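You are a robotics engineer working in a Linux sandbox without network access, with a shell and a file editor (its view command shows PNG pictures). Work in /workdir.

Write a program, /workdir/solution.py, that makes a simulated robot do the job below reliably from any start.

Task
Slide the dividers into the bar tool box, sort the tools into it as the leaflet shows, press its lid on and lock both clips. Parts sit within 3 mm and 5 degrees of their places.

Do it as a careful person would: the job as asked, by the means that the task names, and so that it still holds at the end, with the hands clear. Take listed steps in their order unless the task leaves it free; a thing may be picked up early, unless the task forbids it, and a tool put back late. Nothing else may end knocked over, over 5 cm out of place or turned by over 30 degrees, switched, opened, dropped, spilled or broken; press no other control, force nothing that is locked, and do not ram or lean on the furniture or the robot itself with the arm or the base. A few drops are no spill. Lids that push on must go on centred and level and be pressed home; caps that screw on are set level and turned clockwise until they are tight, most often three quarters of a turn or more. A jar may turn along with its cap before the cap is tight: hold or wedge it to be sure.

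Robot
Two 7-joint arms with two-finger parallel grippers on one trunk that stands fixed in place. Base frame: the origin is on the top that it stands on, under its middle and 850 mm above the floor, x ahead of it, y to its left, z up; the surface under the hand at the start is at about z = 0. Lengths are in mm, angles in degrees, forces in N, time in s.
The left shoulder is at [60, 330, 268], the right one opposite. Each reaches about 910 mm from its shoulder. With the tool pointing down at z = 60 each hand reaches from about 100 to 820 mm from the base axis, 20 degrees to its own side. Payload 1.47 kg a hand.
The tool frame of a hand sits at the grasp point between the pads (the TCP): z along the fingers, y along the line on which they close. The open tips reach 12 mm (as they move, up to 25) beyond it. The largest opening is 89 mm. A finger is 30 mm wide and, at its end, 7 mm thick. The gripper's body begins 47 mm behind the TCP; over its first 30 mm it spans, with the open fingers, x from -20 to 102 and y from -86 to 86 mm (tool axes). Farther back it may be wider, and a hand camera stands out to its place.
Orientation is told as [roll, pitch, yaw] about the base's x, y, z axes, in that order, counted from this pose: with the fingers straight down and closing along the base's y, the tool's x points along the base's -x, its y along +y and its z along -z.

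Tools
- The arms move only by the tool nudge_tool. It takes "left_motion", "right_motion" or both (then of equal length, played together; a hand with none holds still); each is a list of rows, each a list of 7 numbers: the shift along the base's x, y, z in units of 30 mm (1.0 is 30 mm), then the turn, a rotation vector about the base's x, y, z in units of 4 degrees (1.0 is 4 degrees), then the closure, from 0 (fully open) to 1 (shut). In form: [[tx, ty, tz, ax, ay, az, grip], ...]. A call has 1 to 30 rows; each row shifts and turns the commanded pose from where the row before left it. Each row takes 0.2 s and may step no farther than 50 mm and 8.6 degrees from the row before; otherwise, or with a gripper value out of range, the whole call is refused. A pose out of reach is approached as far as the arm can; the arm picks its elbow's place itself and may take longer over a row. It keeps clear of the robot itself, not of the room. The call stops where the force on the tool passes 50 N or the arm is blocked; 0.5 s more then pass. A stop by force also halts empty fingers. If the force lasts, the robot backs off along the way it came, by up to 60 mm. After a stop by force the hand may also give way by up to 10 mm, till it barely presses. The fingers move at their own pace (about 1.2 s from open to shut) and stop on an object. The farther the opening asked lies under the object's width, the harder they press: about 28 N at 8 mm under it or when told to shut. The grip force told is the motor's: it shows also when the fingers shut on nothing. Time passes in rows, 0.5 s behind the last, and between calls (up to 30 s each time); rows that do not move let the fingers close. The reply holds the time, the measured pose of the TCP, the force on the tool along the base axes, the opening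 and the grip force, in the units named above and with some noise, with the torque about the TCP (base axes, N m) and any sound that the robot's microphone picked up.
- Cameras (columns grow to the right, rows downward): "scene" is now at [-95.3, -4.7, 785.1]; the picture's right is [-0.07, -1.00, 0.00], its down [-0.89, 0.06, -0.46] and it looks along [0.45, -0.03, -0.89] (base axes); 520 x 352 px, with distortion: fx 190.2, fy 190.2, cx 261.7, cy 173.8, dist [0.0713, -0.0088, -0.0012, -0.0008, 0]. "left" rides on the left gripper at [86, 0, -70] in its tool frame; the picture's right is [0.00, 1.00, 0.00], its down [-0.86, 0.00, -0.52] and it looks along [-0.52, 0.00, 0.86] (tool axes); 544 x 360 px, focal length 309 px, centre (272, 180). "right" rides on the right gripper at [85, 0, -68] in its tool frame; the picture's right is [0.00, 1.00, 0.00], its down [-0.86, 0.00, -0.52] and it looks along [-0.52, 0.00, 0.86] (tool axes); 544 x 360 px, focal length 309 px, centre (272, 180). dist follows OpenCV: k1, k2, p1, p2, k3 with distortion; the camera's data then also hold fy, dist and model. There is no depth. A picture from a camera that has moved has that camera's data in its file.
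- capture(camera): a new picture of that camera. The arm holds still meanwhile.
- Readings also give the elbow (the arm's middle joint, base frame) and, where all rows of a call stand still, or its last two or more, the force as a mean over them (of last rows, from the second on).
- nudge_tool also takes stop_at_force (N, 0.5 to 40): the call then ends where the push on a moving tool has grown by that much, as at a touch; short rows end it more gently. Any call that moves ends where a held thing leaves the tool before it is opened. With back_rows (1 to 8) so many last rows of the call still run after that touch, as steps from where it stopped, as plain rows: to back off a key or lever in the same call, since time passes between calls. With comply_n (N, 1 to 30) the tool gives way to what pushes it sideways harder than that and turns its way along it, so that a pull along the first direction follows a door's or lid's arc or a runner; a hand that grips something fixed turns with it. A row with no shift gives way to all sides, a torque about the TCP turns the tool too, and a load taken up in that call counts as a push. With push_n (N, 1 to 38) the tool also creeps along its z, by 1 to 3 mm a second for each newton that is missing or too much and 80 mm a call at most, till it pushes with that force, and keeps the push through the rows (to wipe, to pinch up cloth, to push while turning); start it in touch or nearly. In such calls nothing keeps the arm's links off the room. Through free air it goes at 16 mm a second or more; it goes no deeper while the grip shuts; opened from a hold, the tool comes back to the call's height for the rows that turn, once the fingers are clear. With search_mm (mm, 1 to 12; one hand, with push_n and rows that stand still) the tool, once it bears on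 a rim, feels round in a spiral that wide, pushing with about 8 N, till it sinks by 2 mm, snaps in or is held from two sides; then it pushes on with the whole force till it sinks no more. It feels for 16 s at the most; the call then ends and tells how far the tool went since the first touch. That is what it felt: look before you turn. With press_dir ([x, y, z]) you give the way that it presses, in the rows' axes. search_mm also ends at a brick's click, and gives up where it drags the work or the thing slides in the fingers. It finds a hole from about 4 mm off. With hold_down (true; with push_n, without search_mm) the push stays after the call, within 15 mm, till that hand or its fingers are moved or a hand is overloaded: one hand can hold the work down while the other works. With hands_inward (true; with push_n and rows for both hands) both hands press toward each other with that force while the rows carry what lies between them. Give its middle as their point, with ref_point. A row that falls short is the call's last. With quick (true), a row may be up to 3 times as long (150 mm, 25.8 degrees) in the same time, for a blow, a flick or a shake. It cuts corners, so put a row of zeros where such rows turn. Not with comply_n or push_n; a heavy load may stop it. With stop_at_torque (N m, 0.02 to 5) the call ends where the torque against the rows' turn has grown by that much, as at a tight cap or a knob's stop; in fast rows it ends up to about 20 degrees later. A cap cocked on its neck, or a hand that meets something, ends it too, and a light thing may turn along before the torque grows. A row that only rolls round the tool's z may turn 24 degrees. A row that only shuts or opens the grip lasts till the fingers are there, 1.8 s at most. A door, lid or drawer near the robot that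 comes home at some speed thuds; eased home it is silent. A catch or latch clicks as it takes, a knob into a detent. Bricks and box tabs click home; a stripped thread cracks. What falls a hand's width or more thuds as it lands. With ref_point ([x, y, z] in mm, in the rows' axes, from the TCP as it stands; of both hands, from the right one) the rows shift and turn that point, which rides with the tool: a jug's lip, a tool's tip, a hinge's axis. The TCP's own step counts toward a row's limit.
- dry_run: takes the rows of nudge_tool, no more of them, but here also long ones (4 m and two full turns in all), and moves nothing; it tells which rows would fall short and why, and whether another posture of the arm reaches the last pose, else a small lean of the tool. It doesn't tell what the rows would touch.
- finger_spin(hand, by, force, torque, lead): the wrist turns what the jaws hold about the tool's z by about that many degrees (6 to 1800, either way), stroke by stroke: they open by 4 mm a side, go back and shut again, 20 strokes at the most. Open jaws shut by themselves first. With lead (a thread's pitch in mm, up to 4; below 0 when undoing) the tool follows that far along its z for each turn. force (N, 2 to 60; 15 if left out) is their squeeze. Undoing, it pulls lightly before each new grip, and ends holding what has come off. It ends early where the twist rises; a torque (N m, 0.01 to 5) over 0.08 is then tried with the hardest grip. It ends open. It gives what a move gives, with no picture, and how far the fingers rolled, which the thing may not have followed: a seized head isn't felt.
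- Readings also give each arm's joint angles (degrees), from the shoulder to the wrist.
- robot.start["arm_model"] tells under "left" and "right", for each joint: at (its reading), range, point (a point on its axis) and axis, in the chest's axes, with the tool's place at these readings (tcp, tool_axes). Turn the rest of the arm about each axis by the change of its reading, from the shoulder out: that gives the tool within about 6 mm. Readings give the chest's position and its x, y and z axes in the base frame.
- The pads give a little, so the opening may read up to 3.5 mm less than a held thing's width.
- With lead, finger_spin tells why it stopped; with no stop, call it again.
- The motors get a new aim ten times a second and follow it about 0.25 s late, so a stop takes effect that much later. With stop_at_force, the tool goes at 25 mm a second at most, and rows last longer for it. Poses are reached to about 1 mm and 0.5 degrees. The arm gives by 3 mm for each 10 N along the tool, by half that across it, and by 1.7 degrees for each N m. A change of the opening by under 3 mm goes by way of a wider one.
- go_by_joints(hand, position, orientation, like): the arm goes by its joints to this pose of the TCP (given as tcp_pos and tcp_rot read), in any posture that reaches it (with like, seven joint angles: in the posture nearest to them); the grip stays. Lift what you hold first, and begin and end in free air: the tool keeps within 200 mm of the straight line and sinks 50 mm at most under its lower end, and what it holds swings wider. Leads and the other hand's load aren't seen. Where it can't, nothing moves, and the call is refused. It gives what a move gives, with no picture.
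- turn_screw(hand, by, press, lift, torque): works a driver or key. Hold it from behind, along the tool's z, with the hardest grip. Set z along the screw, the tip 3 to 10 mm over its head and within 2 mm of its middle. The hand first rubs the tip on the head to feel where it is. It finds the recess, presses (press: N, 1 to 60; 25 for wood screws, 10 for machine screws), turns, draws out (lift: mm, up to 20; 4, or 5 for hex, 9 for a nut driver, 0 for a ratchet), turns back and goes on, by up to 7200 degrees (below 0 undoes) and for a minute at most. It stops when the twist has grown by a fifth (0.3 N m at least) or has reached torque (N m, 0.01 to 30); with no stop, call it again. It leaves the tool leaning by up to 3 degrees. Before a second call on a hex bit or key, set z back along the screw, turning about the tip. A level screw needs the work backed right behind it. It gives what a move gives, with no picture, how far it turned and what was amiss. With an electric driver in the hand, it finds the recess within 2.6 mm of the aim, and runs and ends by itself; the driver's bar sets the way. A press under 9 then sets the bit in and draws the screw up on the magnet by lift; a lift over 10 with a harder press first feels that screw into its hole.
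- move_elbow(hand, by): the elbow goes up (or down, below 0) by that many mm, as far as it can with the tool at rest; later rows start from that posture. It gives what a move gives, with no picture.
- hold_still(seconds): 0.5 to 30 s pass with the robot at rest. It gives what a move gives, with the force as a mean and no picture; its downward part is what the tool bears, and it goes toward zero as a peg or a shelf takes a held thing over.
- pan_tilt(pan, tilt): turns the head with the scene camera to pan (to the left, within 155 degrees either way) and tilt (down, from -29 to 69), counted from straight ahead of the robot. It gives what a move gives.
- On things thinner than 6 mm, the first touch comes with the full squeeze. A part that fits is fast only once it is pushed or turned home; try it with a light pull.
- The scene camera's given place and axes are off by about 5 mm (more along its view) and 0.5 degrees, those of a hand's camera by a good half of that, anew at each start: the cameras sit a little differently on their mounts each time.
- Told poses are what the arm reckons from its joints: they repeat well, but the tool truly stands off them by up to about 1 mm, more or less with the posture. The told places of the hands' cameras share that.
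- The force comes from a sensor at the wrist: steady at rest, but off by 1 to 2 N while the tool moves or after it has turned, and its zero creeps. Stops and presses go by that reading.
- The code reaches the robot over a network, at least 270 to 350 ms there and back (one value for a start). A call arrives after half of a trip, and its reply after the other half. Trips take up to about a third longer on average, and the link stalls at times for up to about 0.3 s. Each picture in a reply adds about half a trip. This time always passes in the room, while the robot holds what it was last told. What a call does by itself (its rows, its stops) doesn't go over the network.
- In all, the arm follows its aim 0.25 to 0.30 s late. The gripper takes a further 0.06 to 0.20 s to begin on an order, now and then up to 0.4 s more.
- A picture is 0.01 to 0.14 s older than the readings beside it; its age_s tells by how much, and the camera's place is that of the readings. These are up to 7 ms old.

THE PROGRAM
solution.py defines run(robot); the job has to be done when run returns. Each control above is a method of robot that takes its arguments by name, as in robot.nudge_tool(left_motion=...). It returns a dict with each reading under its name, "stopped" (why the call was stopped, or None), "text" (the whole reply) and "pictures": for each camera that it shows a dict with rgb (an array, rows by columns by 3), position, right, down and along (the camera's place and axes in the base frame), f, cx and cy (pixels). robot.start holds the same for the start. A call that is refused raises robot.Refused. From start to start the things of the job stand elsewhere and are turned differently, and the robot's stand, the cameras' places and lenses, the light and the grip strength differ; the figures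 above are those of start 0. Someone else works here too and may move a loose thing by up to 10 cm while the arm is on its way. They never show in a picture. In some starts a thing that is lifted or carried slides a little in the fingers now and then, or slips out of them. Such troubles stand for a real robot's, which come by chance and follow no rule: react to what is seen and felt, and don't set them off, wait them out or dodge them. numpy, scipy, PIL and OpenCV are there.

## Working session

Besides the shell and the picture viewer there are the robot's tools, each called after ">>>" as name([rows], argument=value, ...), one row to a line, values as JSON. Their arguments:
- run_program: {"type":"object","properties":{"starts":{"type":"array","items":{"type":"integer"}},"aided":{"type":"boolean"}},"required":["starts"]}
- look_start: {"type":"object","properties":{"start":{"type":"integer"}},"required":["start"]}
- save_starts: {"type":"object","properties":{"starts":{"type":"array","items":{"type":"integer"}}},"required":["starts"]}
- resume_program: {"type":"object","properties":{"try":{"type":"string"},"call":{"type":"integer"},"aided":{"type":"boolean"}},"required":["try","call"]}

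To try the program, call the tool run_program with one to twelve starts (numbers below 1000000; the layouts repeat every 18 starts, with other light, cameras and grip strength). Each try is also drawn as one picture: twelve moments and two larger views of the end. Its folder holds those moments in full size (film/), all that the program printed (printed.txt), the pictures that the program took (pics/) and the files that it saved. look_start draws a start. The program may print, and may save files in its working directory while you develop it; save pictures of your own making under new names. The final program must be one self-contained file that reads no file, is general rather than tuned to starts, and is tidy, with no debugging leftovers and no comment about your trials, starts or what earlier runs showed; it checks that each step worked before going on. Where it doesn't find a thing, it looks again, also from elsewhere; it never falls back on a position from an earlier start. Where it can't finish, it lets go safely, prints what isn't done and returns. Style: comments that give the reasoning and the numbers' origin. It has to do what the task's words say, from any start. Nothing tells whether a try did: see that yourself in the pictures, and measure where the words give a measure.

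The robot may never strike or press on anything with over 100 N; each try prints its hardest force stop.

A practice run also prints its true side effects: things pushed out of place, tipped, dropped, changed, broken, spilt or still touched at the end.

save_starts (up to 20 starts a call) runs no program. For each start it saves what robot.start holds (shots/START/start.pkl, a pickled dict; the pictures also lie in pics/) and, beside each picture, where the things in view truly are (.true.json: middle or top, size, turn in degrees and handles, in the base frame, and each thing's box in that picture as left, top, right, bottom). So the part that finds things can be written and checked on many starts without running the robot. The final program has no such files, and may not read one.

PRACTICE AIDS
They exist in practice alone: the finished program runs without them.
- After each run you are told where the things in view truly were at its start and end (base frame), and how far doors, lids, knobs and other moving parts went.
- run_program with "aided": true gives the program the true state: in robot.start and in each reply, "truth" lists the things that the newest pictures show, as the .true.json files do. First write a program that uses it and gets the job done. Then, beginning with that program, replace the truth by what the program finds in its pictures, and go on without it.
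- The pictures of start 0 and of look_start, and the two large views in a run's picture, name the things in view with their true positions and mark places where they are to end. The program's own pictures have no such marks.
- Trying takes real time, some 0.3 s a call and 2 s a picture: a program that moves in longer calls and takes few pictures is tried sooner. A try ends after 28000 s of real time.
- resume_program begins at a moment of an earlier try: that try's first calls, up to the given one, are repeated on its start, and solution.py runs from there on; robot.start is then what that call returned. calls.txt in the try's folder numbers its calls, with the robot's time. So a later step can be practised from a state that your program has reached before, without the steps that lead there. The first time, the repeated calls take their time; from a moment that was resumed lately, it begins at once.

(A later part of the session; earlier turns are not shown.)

```bash
cd /workdir/dev; cat p3_things.py
```

```text
# ---------------------------------------------------------------------------------------------
# The things.  Their sizes were measured in pictures and by touch.
# ---------------------------------------------------------------------------------------------

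FLOOR, RIM, LID_TOP = 4.0, 86.0, 90.0           # heights of the box
TRAY_FLOOR = 6.0
HALF_TURN = pose(yaw=180)

# The tool's pose in a thing's frame, the width that is gripped, and the opening on the way in.
Grasp = collections.namedtuple('Grasp', 'cost frame width opening')

# How a thing is slid in its compartment: the tips' height above its middle, the hand's yaw, the
# openings to reach in with and to hold it, and along which of the box's axes the fingers have
# room to go to it; along the other they fetch it as they close.
Slide = collections.namedtuple('Slide', 'height yaw free holding axes')


def pinch(at, width, yaw=0.0, pitch=0.0, inset=0.0):
    """The tool's pose with the finger tips `inset` beyond a point."""
    return tool_pose(at, yaw, pitch) @ pose([0, 0, inset - tip_reach(width)])


class Hold:
    """Moves a held thing by its own poses, which are given in some frame."""

    def __init__(self, arm, in_hand, frame):
        self.arm, self.in_hand, self.frame = arm, in_hand, frame

    def tool(self, where):
        return self.frame @ where @ inverse(self.in_hand)

    def go(self, where, step=30.0):
        self.arm.steer(self.tool(where), step)

    def feel(self, where, force, step=5.0):
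        return self.arm.feel(self.tool(where), force, step)

    def set_down(self, where, force=3.0):
        """Lower the thing till it stands.  It may hang some 15 mm lower than it was gripped."""
        self.go(raised(where, 80))
        return self.feel(raised(where, -3), force) < 20


class Thing:
    """How a thing looks, how it is gripped and how it goes into its place in the box."""

    half = None                 # half of its size along its own axes
    pieces = None
    sure = 0.6                  # the least agreement of its outlines with a close view
    near_enough = 2.0           # the task allows 3; the rest is for the error of the measurement
    round = False               # the same all round its z axis
    squeeze_to = 0.0            # the opening that is asked for to hold it
    slack = 6.0                 # how far the fingers can open in its compartment
    carry_height = TALLEST_LOOSE_THING + 5      # of its lowest point
    slide = None
    retrievable = True          # whether it can be taken out of its compartment again

    def __init__(self, name, place=None):
        self.name, self.place = name, place
        self.pose = None
        self.packed = False

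    def looks(self, frame):
        """Its pieces as they show in this pose."""
        return self.pieces

    def freedom(self, frame):
        """How it can differ from this pose while it stays on the table: see fit."""
        return (0, 1) if self.round and abs(frame[2, 2]) > 0.9 else (0, 1, 5)

    def spins(self):
        """The turns about its z axis that leave it as it was."""
        return [pose(yaw=yaw) for yaw in range(0, 360, 18 if self.round else 180)]

    def rests(self):
        """The ways in which it can lie on the table, the handiest first."""
        return [pose()]

    def rough_grasps(self):
        """Grasps that serve to set it down elsewhere, or to stand it up."""
        return self.grasps()

    def heights(self, frame):
        """Its lowest and its highest point."""
        reach = abs(frame[2, :3]) * self.half
        reach = length(reach[:2]) + reach[2] if self.round else reach.sum()
        return frame[2, 3] - reach, frame[2, 3] + reach

    def covers(self, points):
        return (abs(apply(inverse(self.pose), points)) < self.half + 4).all(-1).any()

    def balls(self):
        radius = np.clip(self.half.min(), 6, 27)
        rows = [np.linspace(-h, h, int(np.ceil(h / 20)) + 1) for h in (self.half - radius).clip(0)]
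        return np.array([(*middle, radius) for middle in itertools.product(*rows)])

    def blocks(self):
        top = self.heights(self.pose)[1]
        if self.round and abs(self.pose[2, 2]) > 0.99:
            return [block(*self.pose[:2, 3], top, radius=self.half[0])]
        plan = np.float32(apply(self.pose, slab(*self.half))[:, :2])
        middle, (long, wide), yaw = cv2.minAreaRect(plan)
        return [block(*middle, top, long / 2, wide / 2, yaw=yaw)]

    def close_view(self, arm):
        top = at_height(self.pose, self.heights(self.pose)[1])
        return arm.look(top[:3, 3], 170 + 0.6 * self.half[0])

    def misplacement(self, box):
        """The shift, in the box's axes, and the angle by which it is off its place."""
        now = inverse(box) @ self.pose
        angle = angle_between(now[:3, 2], self.place[:3, 2])
        if not self.round:
            angle = max(angle, abs(wrap(angle_between(now[:3, 0], self.place[:3, 0]), 180)))
        return now[:3, 3] - self.place[:3, 3], angle

    def confined(self, frame):
        """A pose in the box as it was seen, corrected for what is known by other means."""
        return frame

    def releases(self, grasp):
        """The poses in the box in which it may be let go."""
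        return [self.place, self.place @ HALF_TURN]

    def asides(self):
        """The shifts from its place that are tried in turn as long as it catches."""
        return 2.5 * np.array([(0, 0, 0), (1, 0, 0), (0, 1, 0), (-1, 0, 0), (0, -1, 0)])

    def put(self, hold, where):
        """Bring it down from above the box; tells whether it felt right."""
        return hold.set_down(where)

    def nudge(self, job, shift):
        """Correct a small misplacement without lifting it; False if that cannot be done."""
        height, yaw, free, holding, axes = self.slide
        shift = shift * axes
        arm, tool = job.reach_in([pinch(self.place[:3, 3] + shift + UP * height, free, yaw + turn)
                                  for turn in (0, 180)], free, 33)
        if arm.feel(tool, 4, step=3) > 2:
            return False
        arm.grip(holding)
        arm.move(shifted(arm.aim, -job.box.pose[:3, :3] @ shift), step=2)
        arm.grip(free)
        return True


class Box(Thing):
    half = np.array([127, 97, 43.0])
    sure = 0.4
    clips = [Piece(slab((end * 142, end * 153.5), 43.5, (53,)), BLUE, 1,
                   lambda points: abs(points[:, 0]) > 147) for end in (1, -1)]
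    pieces = clips + [Piece(slab(119.3, 90.3, (RIM,), 5), DARK),
                      Piece(slab(123, 94, (RIM,), 6), LIGHT),
                      Piece(slab(120.6, 90.8, (FLOOR,), 3), ANY, 0.5)]
    footprint = np.array([(x, y, 5, 0) for x in range(-154, 155, 14) for y in range(-96, 97, 12)
                          if abs(x) < 130 or abs(y) < 50], float)
    # The label and the dividers' guides tell its front from its back.
    marks = [Piece(slab(30, (-92,), (41, 57)), ANY, 2)] + [
        Piece(apply(pose([x, y, 0], yaw=yaw), slab((-4, 0), 3.5, (FLOOR, 48)))) for x, y, yaw in
        ((120, 41.5, 0), (-120, 41.5, 180), (-120, -25, 180), (-40.5, -90, -90), (40.5, -90, -90))]

    def heights(self, frame):
        return frame[2, 3], frame[2, 3] + RIM

    def blocks(self):
        """The walls, the open clips and their hinges."""
        return blocks_in(self.pose, [part for s in (1, -1) for part in (
            (s * 123.5, 0, RIM, 3.5, 97), (0, s * 93.5, RIM, 127, 3.5),
            (s * 140, 0, 60, 14, 45), (s * 130, 0, 74, 5, 52))])

    def close_view(self, arm):
        """From 270 above, the whole box fits into a picture that lies along it."""
        middle, yaw = apply(self.pose, [0, 0, 50]), heading(self.pose[:, 0])
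        try:
            return arm.look(middle, 270, spins=(yaw, yaw + 180), tilts=(0, 15))
        except NoWay:
            return arm.look(middle, 330)


class Divider(Thing):
    near_enough = 2.8

    def __init__(self, name, size, place):
        super().__init__(name, place)
        self.half = np.array([size / 2, 1.5, 27.5])
        self.pieces = [Piece(slab(*self.half), BLUE)]
        self.proud = np.inf     # how far it stands above its seat, at the most, as last felt

    def grasps(self):
        # A cross divider has ribs in its middle; held beside them it tilts when it slides.
        spots = [(0, 3)] if self.half[0] != 64 else [(0, 13), (23, 3), (-23, 3), (40, 3), (-40, 3)]
        return [Grasp(abs(pitch) / 15 + shallow / 7 + abs(x) / 12,
                      pinch([x, 0, 10.5 - width + shallow], width, 0, pitch), width, width + 14)
                for x, width in spots for shallow in (0, 7) for pitch in (0, 20, -20)
                if not (x and pitch)]

    def confined(self, frame):
        """Its ends are hidden in the guides, but the walls leave it no room to shift that way."""
        across = self.place[:3, 1] * (inverse(self.place) @ frame)[1, 3]
        return pose(self.place[:3, 3] + across + UP * np.clip(self.proud, 0, 45), frame[:3, :3])

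    def misplacement(self, box):
        """That of the worse end: one that has missed its guide is at least 5 off."""
        ends = [[-self.half[0], 0, 0], [self.half[0], 0, 0]]
        shifts = apply(inverse(box) @ self.pose, ends) - apply(self.place, ends)
        return max(shifts, key=length), super().misplacement(box)[1]

    def asides(self):
        return np.outer((0, 2, -2), self.place[:3, 1])

    def put(self, hold, where):
        """One end is laid against the box's wall and slid down it into the guide."""
        lead = -1 if where[:2, 0].sum() > 0 else 1
        corner = np.array([lead * self.half[0], 0, -27.5])
        # The long one has only 2 mm of play between two walls, so it enters one end first.
        tilt = 4 * lead * (self.half[0] > 100)

        def at(beyond, height, pitch=0.0):
            moved = pose(corner + [lead * beyond, 0, height - FLOOR], pitch=pitch)
            return where @ moved @ pose(-corner)

        hold.go(at(-3.5, RIM + 18, tilt))
        height = RIM - 9 + hold.feel(at(-3.5, RIM - 10, tilt), 3)
        if height > RIM - (3 if tilt else 6):
            return False
        hold.go(at(1.8, height, tilt), step=2)
        if tilt:
            hold.feel(at(1.6, height), 4, step=2)
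        self.proud = hold.feel(at(1.0, FLOOR - 4), 6) - 4
        return self.proud < 16

    def nudge(self, job, shift):
        """One that is in its guides but stands proud is pressed home."""
        if length(shift[:2]) > self.near_enough or shift[2] < 1:
            return False
        top = self.place @ pinch([0, 0, 27.5], 0, 90)
        arm, tool = job.reach_in([top, top @ HALF_TURN], 0, shift[2] + 10)
        before, self.proud = self.proud, arm.feel(raised(tool, -10), 12, step=3) - 10
        return self.proud < before - 1


class Charger(Thing):
    half = np.array([20, 12, 29.0])
    slide = Slide(-4, 0, 34, 0, (1, 0, 0))
    pieces = [Piece(slab(19.5, 11.5, (12,), 2), LIGHT, 0.5),
              Piece(slab(20, 12, (-29, 13), 2), ANY, 1.5)]

    def grasps(self):
        return [Grasp(abs(pitch) / 15, pinch([0, 0, 3], 24, 0, pitch, 7), 24, 44)
                for pitch in (0, 15, -15, 30, -30)]

    def rests(self):
        return [pose(), pose(roll=90), pose(pitch=90)]

    def rough_grasps(self):
        return [Grasp(abs(pitch) / 30, pinch([0, 0, -3], width, yaw, pitch, -2), width, width + 16)
                for pitch in (0, 20, -20, 45, -45) for width, yaw in ((24, 0), (40, 90))]

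    def releases(self, grasp):
        """A leaning hand has to lean away from the end wall."""
        return [where for where in super().releases(grasp) if (where @ grasp.frame)[0, 2] < 0.01]


class Roll(Thing):
    half = np.array([29, 29, 20.0])
    sure, round, slack = 0.72, True, 5.0
    slide = Slide(12, 90, 1, 11, (1, 1, 0))     # fingers that are 11 apart just fill its hole
    pieces = [Piece(ring(29, 20)), Piece(ring(20.2, 20), DARK, 2), Piece(ring(29, -20, 20))]

    def grasps(self):
        """Its compartment has no room for two fingers beside it, so its wall is pinched."""
        return [Grasp(0, pinch([20.7, 0, 4], 17, yaw), 16.7, 28) for yaw in (90, -90)]

    def rests(self):
        return [pose(), pose(pitch=90)]

    def rough_grasps(self):
        return [Grasp(abs(pitch) / 60, pinch([0, 0, 3], 58, 0, pitch, 5), 57.5, 78)
                for pitch in (0, 20, -20, 45, -45, 60, -60)]

    def releases(self, grasp):
        return [shifted(self.place, [-7, 0, 0])]        # leaves room for the outer finger


class Cup(Thing):
    half = np.array([26.3, 26.3, 24.0])
    sure, round, slack = 0.7, True, 10.0
    squeeze_to = 45.0           # thin plastic: this presses with about 15 N
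    slide = Slide(14, 0, 64, squeeze_to, (1, 1, 0))
    pieces = [Piece(ring(26.8, 24), LIGHT, 0.5), Piece(ring(24.8, 24), DARK, 0.5),
              Piece(ring(26.3, 24)),
              Piece(np.vstack([ring(25, 22), ring(17, -24)]), ANY, 1, lambda p: p[:, 2] < 18)]

    def grasps(self):
        return [Grasp(abs(pitch) / 15, pinch([0, 0, 20], 52, 0, pitch, 8), 51.5, 72)
                for pitch in (0, 15, -15, 30, -30)]

    def rests(self):
        return [pose(), pose(pitch=79), pose(pitch=180)]

    def rough_grasps(self):
        return [Grasp(0, pinch([0, 0, 22], 52, 0, pitch, 5), 51.5, 72)
                for pitch in (0, 40, -40, 60, -60)]


class Whisk(Thing):
    half = np.array([27, 27, 52.5])
    sure, round, slack = 0.48, True, 4.0
    slide = Slide(16.5, 90, 47, 36, (0, 1, 0))  # no room beside it: the tips hold it from above
    pieces = [Piece(ring(27, 52)), Piece(ring(27, -52, 52)),
              Piece(np.vstack([ring(23.5, 46), ring(11, -5)]), DARK)]
    # When it lies, its handle and its head show through the clear case.
    lying = [Piece(ring(11.3, -49.5, -5), BROWN, 1, lambda points: points[:, 2] < -7),
             Piece(np.vstack([ring(12.5, 0), ring(20.5, 18), ring(23.5, 30), ring(24, 38)]),
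                   BROWN, 1, lambda points: abs(points[:, 2] - 20) < 17.5),
             Piece(ring(13.5, -5, 0), DARK, 0.5), Piece(ring(27, -52, 52))]

    def looks(self, frame):
        return self.pieces if abs(frame[2, 2]) > 0.7 else self.lying

    def grasps(self):
        """Aslant, so that the hand clears the table both while it stands and when it lies."""
        return [Grasp(abs(60 - abs(pitch)) / 20, pinch([0, 0, 36], 54, 0, pitch, 5), 53.2, 76)
                for pitch in (60, -60, 75, -75, 45, -45, 85, -85)]

    def rests(self):
        return [pose(), pose(pitch=90)]

    def rough_grasps(self):
        return [Grasp(0, pinch([0, 0, 36], 54, 0, pitch, 5), 53.2, 72)
                for pitch in (0, 20, -20, 45, -45, 60, -60)]

    def releases(self, grasp):
        """Its foot is on the floor, the held end 12 degrees up: only the tips fit beside it."""
        return [pose([78, -77.5, FLOOR], roll=12) @ pose([0, 52.5, 27], roll=-90)
                @ pose(yaw=90 * np.sign(grasp.frame[0, 2]))]

    def put(self, hold, where):
        hold.go(shifted(where, [0, 3, 92]))
        hold.feel(shifted(where, [0, 3, 25]), 3)
        return hold.feel(raised(where, -3), 3) < 20


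def bundle(half_length):
    """Seven straws: six of them lie round the middle one."""
    ends = [6.7 * np.exp(1j * turn) + 3.3 * np.exp(1j * (turn + aside))
            for turn in np.arange(6) * np.pi / 3 for aside in (-0.4, 0.4)]
    return np.array([(x, p.real, p.imag) for x in (-half_length, half_length) for p in ends])


class Straws(Thing):
    """The hand does not fit into their lane, so one end is set down and the other let sink."""

    half = np.array([100, 10, 9.0])
    slack, carry_height, retrievable = 4.0, 150.0, False
    near_enough = 2.6
    incline = skid = off_wall = None

    def grasps(self):
        return [Grasp(pitch / 20 + abs(roll) / 4,
                      pose([84 - pitch / 3, 0, pitch / 4 + abs(roll) / 5], roll=roll)
                      @ pinch([0, 0, -6], 20, 0, pitch) @ spin, 19.2, 27)
                for roll in (0, 15, -15) for pitch in (0, 20) for spin in self.spins()
                if not (roll and pitch)]

    def rough_grasps(self):
        return [grasp._replace(frame=shifted(grasp.frame, [back, 0, 0]))
                for back in (-80, -40, 0) for grasp in self.grasps()]

    def blocks(self):
        return blocks_in(self.pose, [(0, 0, 3, 100, 10), (0, 0, 9, 100, 6.5)])

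    def releases(self, grasp):
        roll = np.degrees(np.arctan(grasp.frame[2, 1] / grasp.frame[1, 1]))
        return [shifted(self.place, [0, 0.7, 0]) @ spin
                @ pose([self.skid - 100, 0, -9], pitch=-self.incline)
                @ pose([100, 0, 9], roll=-roll) for spin in self.spins()]

    def put(self, hold, where):
        hold.go(shifted(where, [0, -self.off_wall, 100]))
        left = hold.feel(shifted(where, [0, -self.off_wall, 5]), 2)
        if left > 25:
            return False
        hold.go(raised(where, 5 + 1.2 * left), step=2)
        hold.feel(raised(where, -4), 1.5, step=2)
        return True

    def nudge(self, job, shift):
        """The shut fingers draw it along its lane; they lean so as to miss the other bundle."""
        if abs(shift[0]) < 1.6:
            return False
        top = pose([45, min(self.place[1, 3] + 7, 72), FLOOR + 19], roll=8)
        arm, tool = job.reach_in([top @ pinch([0, 0, 0], 0, yaw) for yaw in (90, -90)], 0, 70)
        if arm.feel(raised(tool, 2), 3) > 2:
            return False
        arm.press(2.5, -UP)
        arm.press(2.5, -UP, tool, shifted(tool, -job.box.pose[:3, 0] * shift[0]))
        return True


class WhiteStraws(Straws):
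    sure = 0.45
    pieces = [Piece(bundle(100), LIGHT), Piece(bundle(13.2), GREEN)]
    incline, skid, off_wall = 28.5, 6.3, 4.0    # the outer finger has to stay above the rim


class BlackStraws(Straws):
    sure = 0.3
    pieces = [Piece(bundle(100), DARK, 2),
              Piece(bundle(14), LIGHT, 1, lambda points: abs(points[:, 0]) > 13.9)]
    incline, skid, off_wall = 19.5, 2.8, 0.0    # the inner finger has to stay above the divider


class Lid(Thing):
    half = np.array([127, 97, 18.0])
    sure, slack = 0.65, 16.0
    home = False                # whether it has been heard or felt to go home
    pieces = [Piece(slab(48, 7, (10, 18), 1), BLUE),            # the handle
              Piece(slab(119, 89, (-8,), 4), YELLOW),           # inside its blue seal
              Piece(slab(127, 97, (-18, -5), 2))]

    def grasps(self):
        return [Grasp(abs(pitch) / 10, pinch([0, 0, 2 + abs(pitch) / 6], 14, 0, pitch), 14, 40)
                for pitch in (0, 20, -20)]

    def blocks(self):
        return blocks_in(self.pose, [(0, 0, -5, 127, 97), (0, 0, 18, 48, 7)])

    def confined(self, frame):
        """Once it is home, the box's rim centres it."""
        return self.place if self.home else raised(frame, 4)

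    def asides(self):
        return np.vstack([super().asides(), super().asides()[1:] @ rot(2, 45) * 1.5])

    def put(self, hold, where):
        """Where it has caught on the rim it stands 3 or more too high."""
        hold.go(raised(where, 25))
        hold.arm.heard = ''
        proud = hold.feel(raised(where, -8), 15, step=3) - 8
        self.home = 'snap' in hold.arm.heard
        return self.home or abs(proud) < 1.5

    def nudge(self, job, shift):
        """Press on its handle, and feel whether that is at the right height."""
        top = shifted(self.place, shift * (1, 1, 0))
        arm, tool = job.reach_in([top @ pinch([0, 0, 18], 0, yaw) for yaw in (90, -90)], 0, 25)
        arm.heard = ''
        proud = arm.feel(raised(tool, -15), 25, step=3) - 15
        self.home = 'snap' in arm.heard or abs(proud) < 1.5
        return self.home


def packing_list():
    """The leaflet's steps in their order, with each thing's place in the box."""
    return [
        Divider('long divider', 238, pose([0, 41.5, 31.5])),
        Divider('left cross divider', 128, pose([-40.5, -25, 31.5], yaw=90)),
        Divider('right cross divider', 128, pose([40.5, -25, 31.5], yaw=90)),
        Divider('short divider', 77, pose([-81, -25, 31.5])),
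        Charger('charger', pose([-81, 8.25, 33])),
        Roll('sticker roll', pose([-81, -58.25, 24])),
        *(Cup(f'cup {n + 1}', pose([0, -25, 28 + 14 * n])) for n in range(3)),
        Whisk('whisk', pose([81, -25, 31], roll=-90)),
        WhiteStraws('white straws', pose([0, 79.3, 13])),
        BlackStraws('black straws', pose([0, 58.7, 13])),
        Lid('lid', pose([0, 0, 97]))]
```

```bash
cd /workdir/dev; sed -n 1,400p p4_job.py
```

```text
# ---------------------------------------------------------------------------------------------
# The job
# ---------------------------------------------------------------------------------------------

TABLE_MIDDLE, TABLE_REACH = pose([300, 0, 0]), (360, 660)       # all that the hands can get at
LEAFLET = [Piece(apply(pose(pitch=27), slab((0,), 210, 148.5)), LIGHT)]     # A3, leaning back
LEAFLET_EDGES = [Piece(slab(67, 210, (z,)), LIGHT, 1, lambda p, z=z: p[:, 0] * z > 5000)
                 for z in (-132, 132)]
PITCHERS = [Piece(corners * scale + at, cue)
            for scale, at in ((1, 0), ([0.95, 0.95, 0.9], [159, -130, 0]))
            for corners, cue in ((ring(92, 298), LIGHT),
                                 (np.vstack([ring(96, 270, 295), ring(72, 0)]), ANY))]
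TRAY = [Piece(slab(140, 155, (10,), 8), YELLOW)]
RACK = [(0, 0, 0), (75, -40, 0), (-75, -40, 0), (-95, -80, 0)]      # the dividers' pegs on a tray

# A clip is 26 long and 83 wide, and turns about x = 130.5, z = 70.  Open, it hangs down too
# steeply to be pushed shut from outside, so the shut fingers first bear on its side and draw it
# up.  Then their edge pushes it home, beside its thumb tab.  These are the tracks of their tips.
CLIP_LIFT = [(136.3 + 26 * np.cos(turn), 62, 46 + 26 * np.sin(turn))
             for turn in np.radians([-50, -30, -10, 10, 30])]
CLIP_PUSH = [(176, 31, 60), (150, 31, 80)]
# The hand's lean away from the clip's side and its yaw, as far as they keep it off the lid.
CLIP_STANCES = [(0, 0), (0, 180), (12, 0), (12, 180), (25, 180), (-12, 0), (-12, 180)]

STRAIGHT_ENOUGH = 3.5       # the task allows 5 degrees

Route = collections.namedtuple('Route', 'cost arm grasp spin joints where into_box')
Team = collections.namedtuple('Team', 'cost arm side path joints press press_joints')


def views_of(frame, views, count=3):
    """The views that show a pose nearest to their middle."""
    point = frame[None, :3, 3]
    views = sorted(views, key=lambda view: abs(view.project(point)[0] - view.centre)
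                   + 300 * (not view.shows(view.project(point))[0]))
    return views[:count]


def detect(pieces, start, views, radius, turns=(0,), count=4, settle=None):
    """(agreement, pose) for the likeliest poses of a thing, the best first."""
    found = []
    for frame in search(pieces, start, views, radius, turns, count):
        frame = settle(frame) if settle else frame
        near = views_of(frame, views)
        frame = fit(pieces, frame, near, (0, 1, 5) if len(turns) > 1 else (0, 1),
                    reaches=(5, 3, 2, 1.5))
        found.append((agreement(pieces, frame, near), frame))
    return sorted(found, key=lambda option: -option[0])


def polish(thing, frame, views):
    """(agreement, pose) after fits from all round a pose: one alone can stick at a wrong edge."""
    pieces, free = thing.looks(frame), thing.freedom(frame)
    best = agreement(pieces, frame, views), frame
    level = rot(2, heading(frame[:, 0 if abs(frame[2, 2]) > 0.7 else 2]))
    offsets = [(x, y, 0) for x in range(-25, 26, 5) for y in (-5, 0, 5) if abs(x * y) <= 25]
    offsets += [(0, y, turn) for y in (-2, 2) for turn in (-2.5, 2.5) if 5 in free]
    for _ in range(3):
        score, frame = best
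        for x, y, turn in offsets:
            start = pose(frame[:3, 3] + level @ (x, y, 0), rot(2, turn) @ frame[:3, :3])
            found = fit(pieces, start, views, free)
            best = max(best, (agreement(pieces, found, views), found), key=lambda pair: pair[0])
        if best[0] < score + 0.02:
            break
    return best


class Job:
    def __init__(self, robot):
        self.robot = robot
        self.room = Room()
        self.arms = left, right = Arm(robot, 'left', self.room), Arm(robot, 'right', self.room)
        left.other, right.other = right, left
        self.box = Box('box')
        self.things = packing_list()
        self.trays = []
        self.open_clips = {'right clip': 0, 'left clip': 180}
        # The arms' ideas of one spot differ by 2 to 3 mm, so each goes by its own camera.
        self.box_seen_by = None
        self.working = left
        self.doubted = np.inf       # see still_there

    # Finding things

    def note(self, thing, frame):
        thing.pose = frame
        self.room.groups[thing.name] = thing.blocks()

    def ground(self, point):
        """The height of what a thing stands on there."""
        for frame, half, height in [(self.box.pose, (120, 90), FLOOR)] + [
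                (tray, (140, 155), TRAY_FLOOR) for tray in self.trays]:
            if frame is not None and all(abs(apply(inverse(frame), point)[:2]) < half):
                return height
        return 0.0

    def grounded(self, thing, frame):
        if thing is self.box:
            return at_height(frame, 0)
        return raised(frame, self.ground(frame[:3, 3]) - thing.heights(frame)[0])

    def spot(self, thing, views, start, radius, turn=180, count=3, sure=None):
        """Find a thing within so many mm and degrees of a pose, where no other one is known."""
        step = min(15, 300 / length(thing.half[:2]))
        turns = np.arange(-turn, turn, step) if 5 in thing.freedom(start) else (0,)
        for score, frame in detect(thing.looks(start), start, views, radius, turns, count,
                                   lambda frame: self.grounded(thing, frame)):
            if score >= (sure or thing.sure) and not self.taken(thing, frame):
                self.note(thing, frame)
                return True
        return False

    def taken(self, thing, frame):
        """Whether a thing in this pose would run through another one."""
        if thing is self.box:
            lid = self.things[-1]
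            return lid.pose is not None and lid.covers(apply(frame, UP * 20))
        spine = apply(frame, np.outer(np.linspace(-0.7, 0.7, 21), [thing.half[0], 0, 0]))
        return any(other.covers(spine) for other in self.things
                   if other is not thing and other.pose is not None)

    def note_leaflet(self, frame):
        slope = [(0.51 * z + 33, 0, z + 5, 100, 210) for z in range(0, 265, 12)]
        beside = [(200, -600, 200, 200, 380)]           # a basket and bottles stand to its right
        self.room.groups['leaflet'] = blocks_in(at_height(frame, 0), slope + beside)

    def find_tall_things(self):
        """The leaflet and two pitchers stand in the arms' way; the head's camera finds them."""
        views = []
        for pan in (0, 25):
            self.robot.pan_tilt(pan=pan, tilt=56)
            views.append(View(self.robot.capture(camera='scene')['pictures']['scene']))
        found = []
        for rough, pieces in ((LEAFLET_EDGES, LEAFLET), (PITCHERS, PITCHERS)):
            start = pose([650, 0, 133 * (pieces is LEAFLET)])
            frames = [fit(pieces, frame, views, reaches=(12, 8, 8)) for frame in
                      search(rough, start, views, (250, 700), range(-30, 31, 3), 5, step=5)]
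            found.append(max(frames, key=lambda frame: agreement(pieces, frame, views)))
        leaflet, pitchers = found
        self.note_leaflet(leaflet)
        # Bodies and handles, 15 mm larger than they are because this camera is coarse.
        self.room.groups['pitchers'] = [
            block(*apply(pitchers, top), radius=radius) for top, radius in (
                ((-8, -8, 309), 112), ((-109, 30, 280), 40),
                ((140, -138, 285), 108), ((15, -160, 260), 35))]
        self.room.groups['unseen'] = [block(300, y, 260, 500, 200) for y in (900, -900)]
        return leaflet

    def survey(self, aside=0):
        """Pictures of the whole table, from 430 above it."""
        views = []
        for arm in self.arms[::-1]:
            for x, y in ((340, 540), (430, 330), (450, 90), (270, 180), (120, 110)):
                target = [x + aside, arm.side * (y - aside), 0]
                spins = arm.outward(target) + 90 + aside + np.array([0, 30, -30])
                try:
                    views.append(arm.look(target, 430, spins))
                except NoWay:
                    continue
        return views

    def calibrate(self, arm):
        """Views of the box from several sides agree only if the camera's mount is right."""
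        views, frame = [], self.box.pose
        for x, distance, spin in ((-90, 340, 0), (0, 270, 0), (0, 270, 180), (90, 340, 180)):
            for turn in (0, 30, -30):
                try:
                    views.append(arm.look(apply(frame, [x, 0, 50]), distance,
                                          [heading(frame[:, 0]) + spin + turn]))
                    break
                except NoWay:
                    continue
        # The box has many parallel edges, so a fit has to begin within 3 mm of the truth.
        fits = []
        for guess in itertools.product((-3, 3), (-3, 3), (-9, -3, 3, 9)):
            arm.mount[:] = pose(guess)
            start = search(Box.pieces, frame, views, 12, np.arange(-3, 4, 1.5))[0]
            found = fit(Box.pieces, start, views, mount=arm.mount)
            fits.append((agreement(Box.pieces, found, views), found, arm.mount.copy()))
        _, frame, arm.mount[:] = max(fits, key=lambda option: option[0])
        frame = fit(Box.pieces, frame, views, mount=arm.mount)
        self.note(self.box, max((frame, frame @ HALF_TURN),
                                key=lambda frame: agreement(Box.marks, frame, views)))
        return views

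    def take_stock(self):
        for arm in self.arms:
            arm.park()
        leaflet = self.find_tall_things()
        views, lid = [], self.things[-1]
        for aside in (0, 50, -50):
            views += self.survey(aside)
            self.trays = [frame for _, frame in detect(TRAY, TABLE_MIDDLE, views, TABLE_REACH,
                                                       np.arange(0, 180, 1.5))[:2]]
            # The lid comes first because it could be taken for the box.
            self.spot(lid, views, raised(TABLE_MIDDLE, 24), TABLE_REACH, 90)
            if self.spot(self.box, views, TABLE_MIDDLE, TABLE_REACH, 90, 6, sure=0.3):
                break
        else:
            raise Trouble('the box is nowhere to be seen')
        for tray in self.trays:
            self.room.ground += blocks_in(tray, [(0, 0, TRAY_FLOOR, 140, 155)])
        for arm in self.arms:
            views += self.calibrate(arm)
        self.note_leaflet(fit(LEAFLET, leaflet, views, reaches=(25, 15, 8, 5)))
        dividers = self.things[:4]
        rack = [Piece(slab(*divider.half) + at, BLUE) for divider, at in zip(dividers, RACK)]
        score, frame = detect(rack, raised(TABLE_MIDDLE, TRAY_FLOOR + 27.5), views, TABLE_REACH,
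                              np.arange(0, 360, 2), 12)[0]
        if score > 0.5:
            self.room.groups['pegs'] = blocks_in(frame, [(0, -40, -20, 135, 46)])
            for divider, at in zip(dividers, RACK):
                self.note(divider, frame @ pose(at))
        for thing in sorted(self.things[4:], key=lambda thing: isinstance(thing, Cup)):
            self.spot(thing, views, raised(TABLE_MIDDLE, thing.half[2] + 3), TABLE_REACH, 90, 8,
                      sure=0.85 * thing.sure)

    def hunt(self, thing):
        """Search the whole table again, and then from other standpoints."""
        for aside in (0, 50, -50):
            if self.spot(thing, self.survey(aside), raised(TABLE_MIDDLE, thing.half[2] + 3),
                         TABLE_REACH, 90, 10, sure=0.85 * thing.sure):
                return
        raise Trouble(f'the {thing.name} is nowhere to be seen')

    def locate(self, thing, arm):
        """A close view of a thing, which is sought farther and farther if it has been moved."""
        for attempt in range(5):
            before, view = thing.pose, thing.close_view(arm)
            if self.spot(thing, [view], before, 18, 12, 2):
                if length(difference(before, thing.pose)[0]) < 12:
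                    self.note(thing, polish(thing, thing.pose, [view])[1])
                    return view
            elif attempt or not self.spot(thing, [arm.look(before[:3, 3], 400)], before, 130, 90):
                self.hunt(thing)
        raise Trouble(f'the {thing.name} cannot be made out')

    def see_box(self, arm):
        view = self.locate(self.box, arm)
        self.box_seen_by = arm
        for thing in self.things:
            if thing.packed:
                self.note(thing, self.box.pose @ thing.place)
        return view

    def still_there(self, thing, arm):
        """A last look from the hand that is about to grip.  It is a poor view, so a doubt that
        a closer look has not borne out is not raised again."""
        if length(thing.pose[:3, 3] - self.doubted) < 5:
            return True
        pieces, views = thing.looks(thing.pose), [arm.view()]
        frame = fit(pieces, thing.pose, views, (0, 1), reaches=(3, 1.5))
        there = agreement(pieces, frame, views) > 0.6 * thing.sure
        self.doubted = np.inf if there else thing.pose[:3, 3]
        return there

    def box_has_moved(self, arm):
        """The load may hide the box, so it counts as moved only if it shows better elsewhere."""
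        box, views = self.box, [arm.view()]
        score, frame = detect(box.pieces, box.pose, views, 120, np.arange(-30, 31, 2), 2)[0]
        return (length(difference(box.pose, frame)[0]) > 15
                and score > max(0.6, agreement(box.pieces, box.pose, views) + 0.15))

    def near_place(self, thing):
        shift, angle = thing.misplacement(self.box.pose)
        return length(shift[:2]) < 25 and angle < 25

    def inspect(self, thing, arm):
        """Measure where a thing has come to lie in the box."""
        self.forget(thing)
        views = [self.see_box(arm)]
        start = self.box.pose @ thing.place
        turns = np.arange(-12, 13, 3) if 5 in thing.freedom(start) else (0,)
        frame = detect(thing.looks(start), start, views, 12, turns, 2)[0][1]
        score, frame = polish(thing, frame, views)
        if score < 0.6 * thing.sure:
            raise Trouble('it is not to be seen near its place')
        self.note(thing, self.box.pose @ thing.confined(inverse(self.box.pose) @ frame))

    def forget(self, thing):
        thing.pose = None
        self.room.groups.pop(thing.name, None)

    # Choosing how to take a thing

    def contents(self):
        return ['box'] + [thing.name for thing in self.things if thing.packed]

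    def everything(self):
        return ['box'] + [thing.name for thing in self.things]

    @staticmethod
    def hover(tool, thing, in_hand):
        return raised(tool, thing.carry_height - thing.heights(tool @ in_hand)[0])

    @staticmethod
    def easiest(arm, paths, width, ignore):
        """(cost, index, first posture) of the best of some straight ways down."""
        best = (np.inf, None, None)
        if not paths:
            return best
        paths = np.array([np.linspace(*path, 4) for path in paths])
        gaps = arm.hand_gap(paths, width, ignore).min(1)
        for index in np.argsort(-gaps):
            tightness = max(45 - gaps[index], 0) / 12 + max(5 - gaps[index], 0) / 3
            if gaps[index] < 0 or tightness >= best[0]:
                break
            cost, joints = arm.plan(paths[index][[0, -1]])
            if cost + tightness < best[0]:
                best = (cost + tightness, index, joints)
        return best

    def best_route(self, thing, grasps, releases, ignore, failed):
        """The arm and the grasp that suit both the pick and one of the releases best."""
        best = Route(np.inf, *[None] * 6)
        spins, around = thing.spins(), ['pegs']
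        if self.near_place(thing):      # the fingers fit in only the way in which they came out
            spins, around = [pose(), HALF_TURN], self.contents()
        for grasp, arm in itertools.product(grasps, self.arms):
            def descents(frames):
                tools = [frame @ grasp.frame for frame in frames]
                return [(self.hover(tool, thing, inverse(grasp.frame)), tool) for tool in tools]

            cost = grasp.cost + 5 * sum(np.allclose(route.grasp.frame, grasp.frame)
                                        for route in failed if route.arm is arm)
            if cost >= best.cost:
                continue
            pick, spin, joints = self.easiest(arm, descents(thing.pose @ s for s in spins),
                                              grasp.opening, around + [thing.name])
            if cost + pick >= best.cost:
                continue
            frames = releases(grasp)
            put, index, _ = self.easiest(arm, descents(self.box.pose @ f for f in frames),
                                         grasp.width, ignore + [thing.name])
            if cost + pick + put < best.cost:
                best = Route(cost + pick + put, arm, grasp, spins[spin], joints, frames[index],
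                             'box' in ignore)
        return best

    def free_spots(self, thing):
        """A few level spots on the table with much room round them."""
        points = np.mgrid[180:481:20, -560:561:20, 5:6].reshape(3, -1).T
        radius = length(thing.half[:2])
        gaps = self.room.gaps(np.c_[points, np.full(len(points), radius)], [thing.name],
                              self.arms[0].columns())
        spots = []
        for index in np.argsort(-np.minimum(gaps, 90) + abs(points[:, 1]) / 15):
            levels = {self.ground(point) for point in points[index] + ring(radius + 12, 0)[::3]}
            if (gaps[index] > 20 and len(levels) == 1
                    and all(length(points[index] - spot) > 150 for spot in spots)):
                spots.append(points[index])
            if len(spots) == 3:
                break
        return spots

    def choose(self, thing, failed):
        """A route into the box or, failing that, to a spot where the thing can be gripped anew."""
        route = self.best_route(thing, thing.grasps(), thing.releases, self.contents(), failed)
        for rest in thing.rests():
            if route.cost < 15 or isinstance(thing, Divider):
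                break
            frames = [inverse(self.box.pose) @ self.grounded(thing, pose(spot, yaw=yaw) @ rest)
                      for spot in self.free_spots(thing) for yaw in range(0, 360, 45)]
            detour = self.best_route(thing, thing.rough_grasps(), lambda _: frames, [], failed)
            route = min(route, detour, key=lambda option: option.cost)
        if route.arm is None:
            raise NoWay(f'no hand can get at the {thing.name}')
        return route

    # Packing

    def pick(self, thing, route):
        """Grip and lift a thing; returns its pose in the tool's frame."""
        arm, grasp = route.arm, route.grasp
        in_hand, tool = inverse(grasp.frame), thing.pose @ route.spin @ grasp.frame
        arm.grip(grasp.opening)
        arm.travel(self.hover(tool, thing, in_hand), route.joints)
        arm.steer(raised(tool, 42))
        if not (self.near_place(thing) or self.still_there(thing, arm)) or arm.feel(tool, 4) > 3:
            raise Trouble('it was not where it had been seen')
        arm.grip(thing.squeeze_to)
        if abs(arm.width - grasp.width) > 2.5:
            missed = Trouble(f'the fingers closed to {arm.width} mm instead of {grasp.width}')
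            arm.grip(grasp.opening)
            raise missed
        # The pads centre and align the thing; along them it stays where it was.
        in_hand[::2, 3][:2] = (inverse(arm.pose) @ thing.pose)[::2, 3][:2]
        arm.load = place_balls(in_hand, thing.balls())
        self.forget(thing)
        arm.move(raised(arm.aim, 14), step=7)
        arm.move(self.hover(arm.aim, thing, in_hand))
        return in_hand

    def carry(self, thing, hold, where):
        tool = hold.tool(where)
        above = self.hover(tool, thing, hold.in_hand)
        hold.arm.travel(above, hold.arm.plan([above, tool])[1])
```

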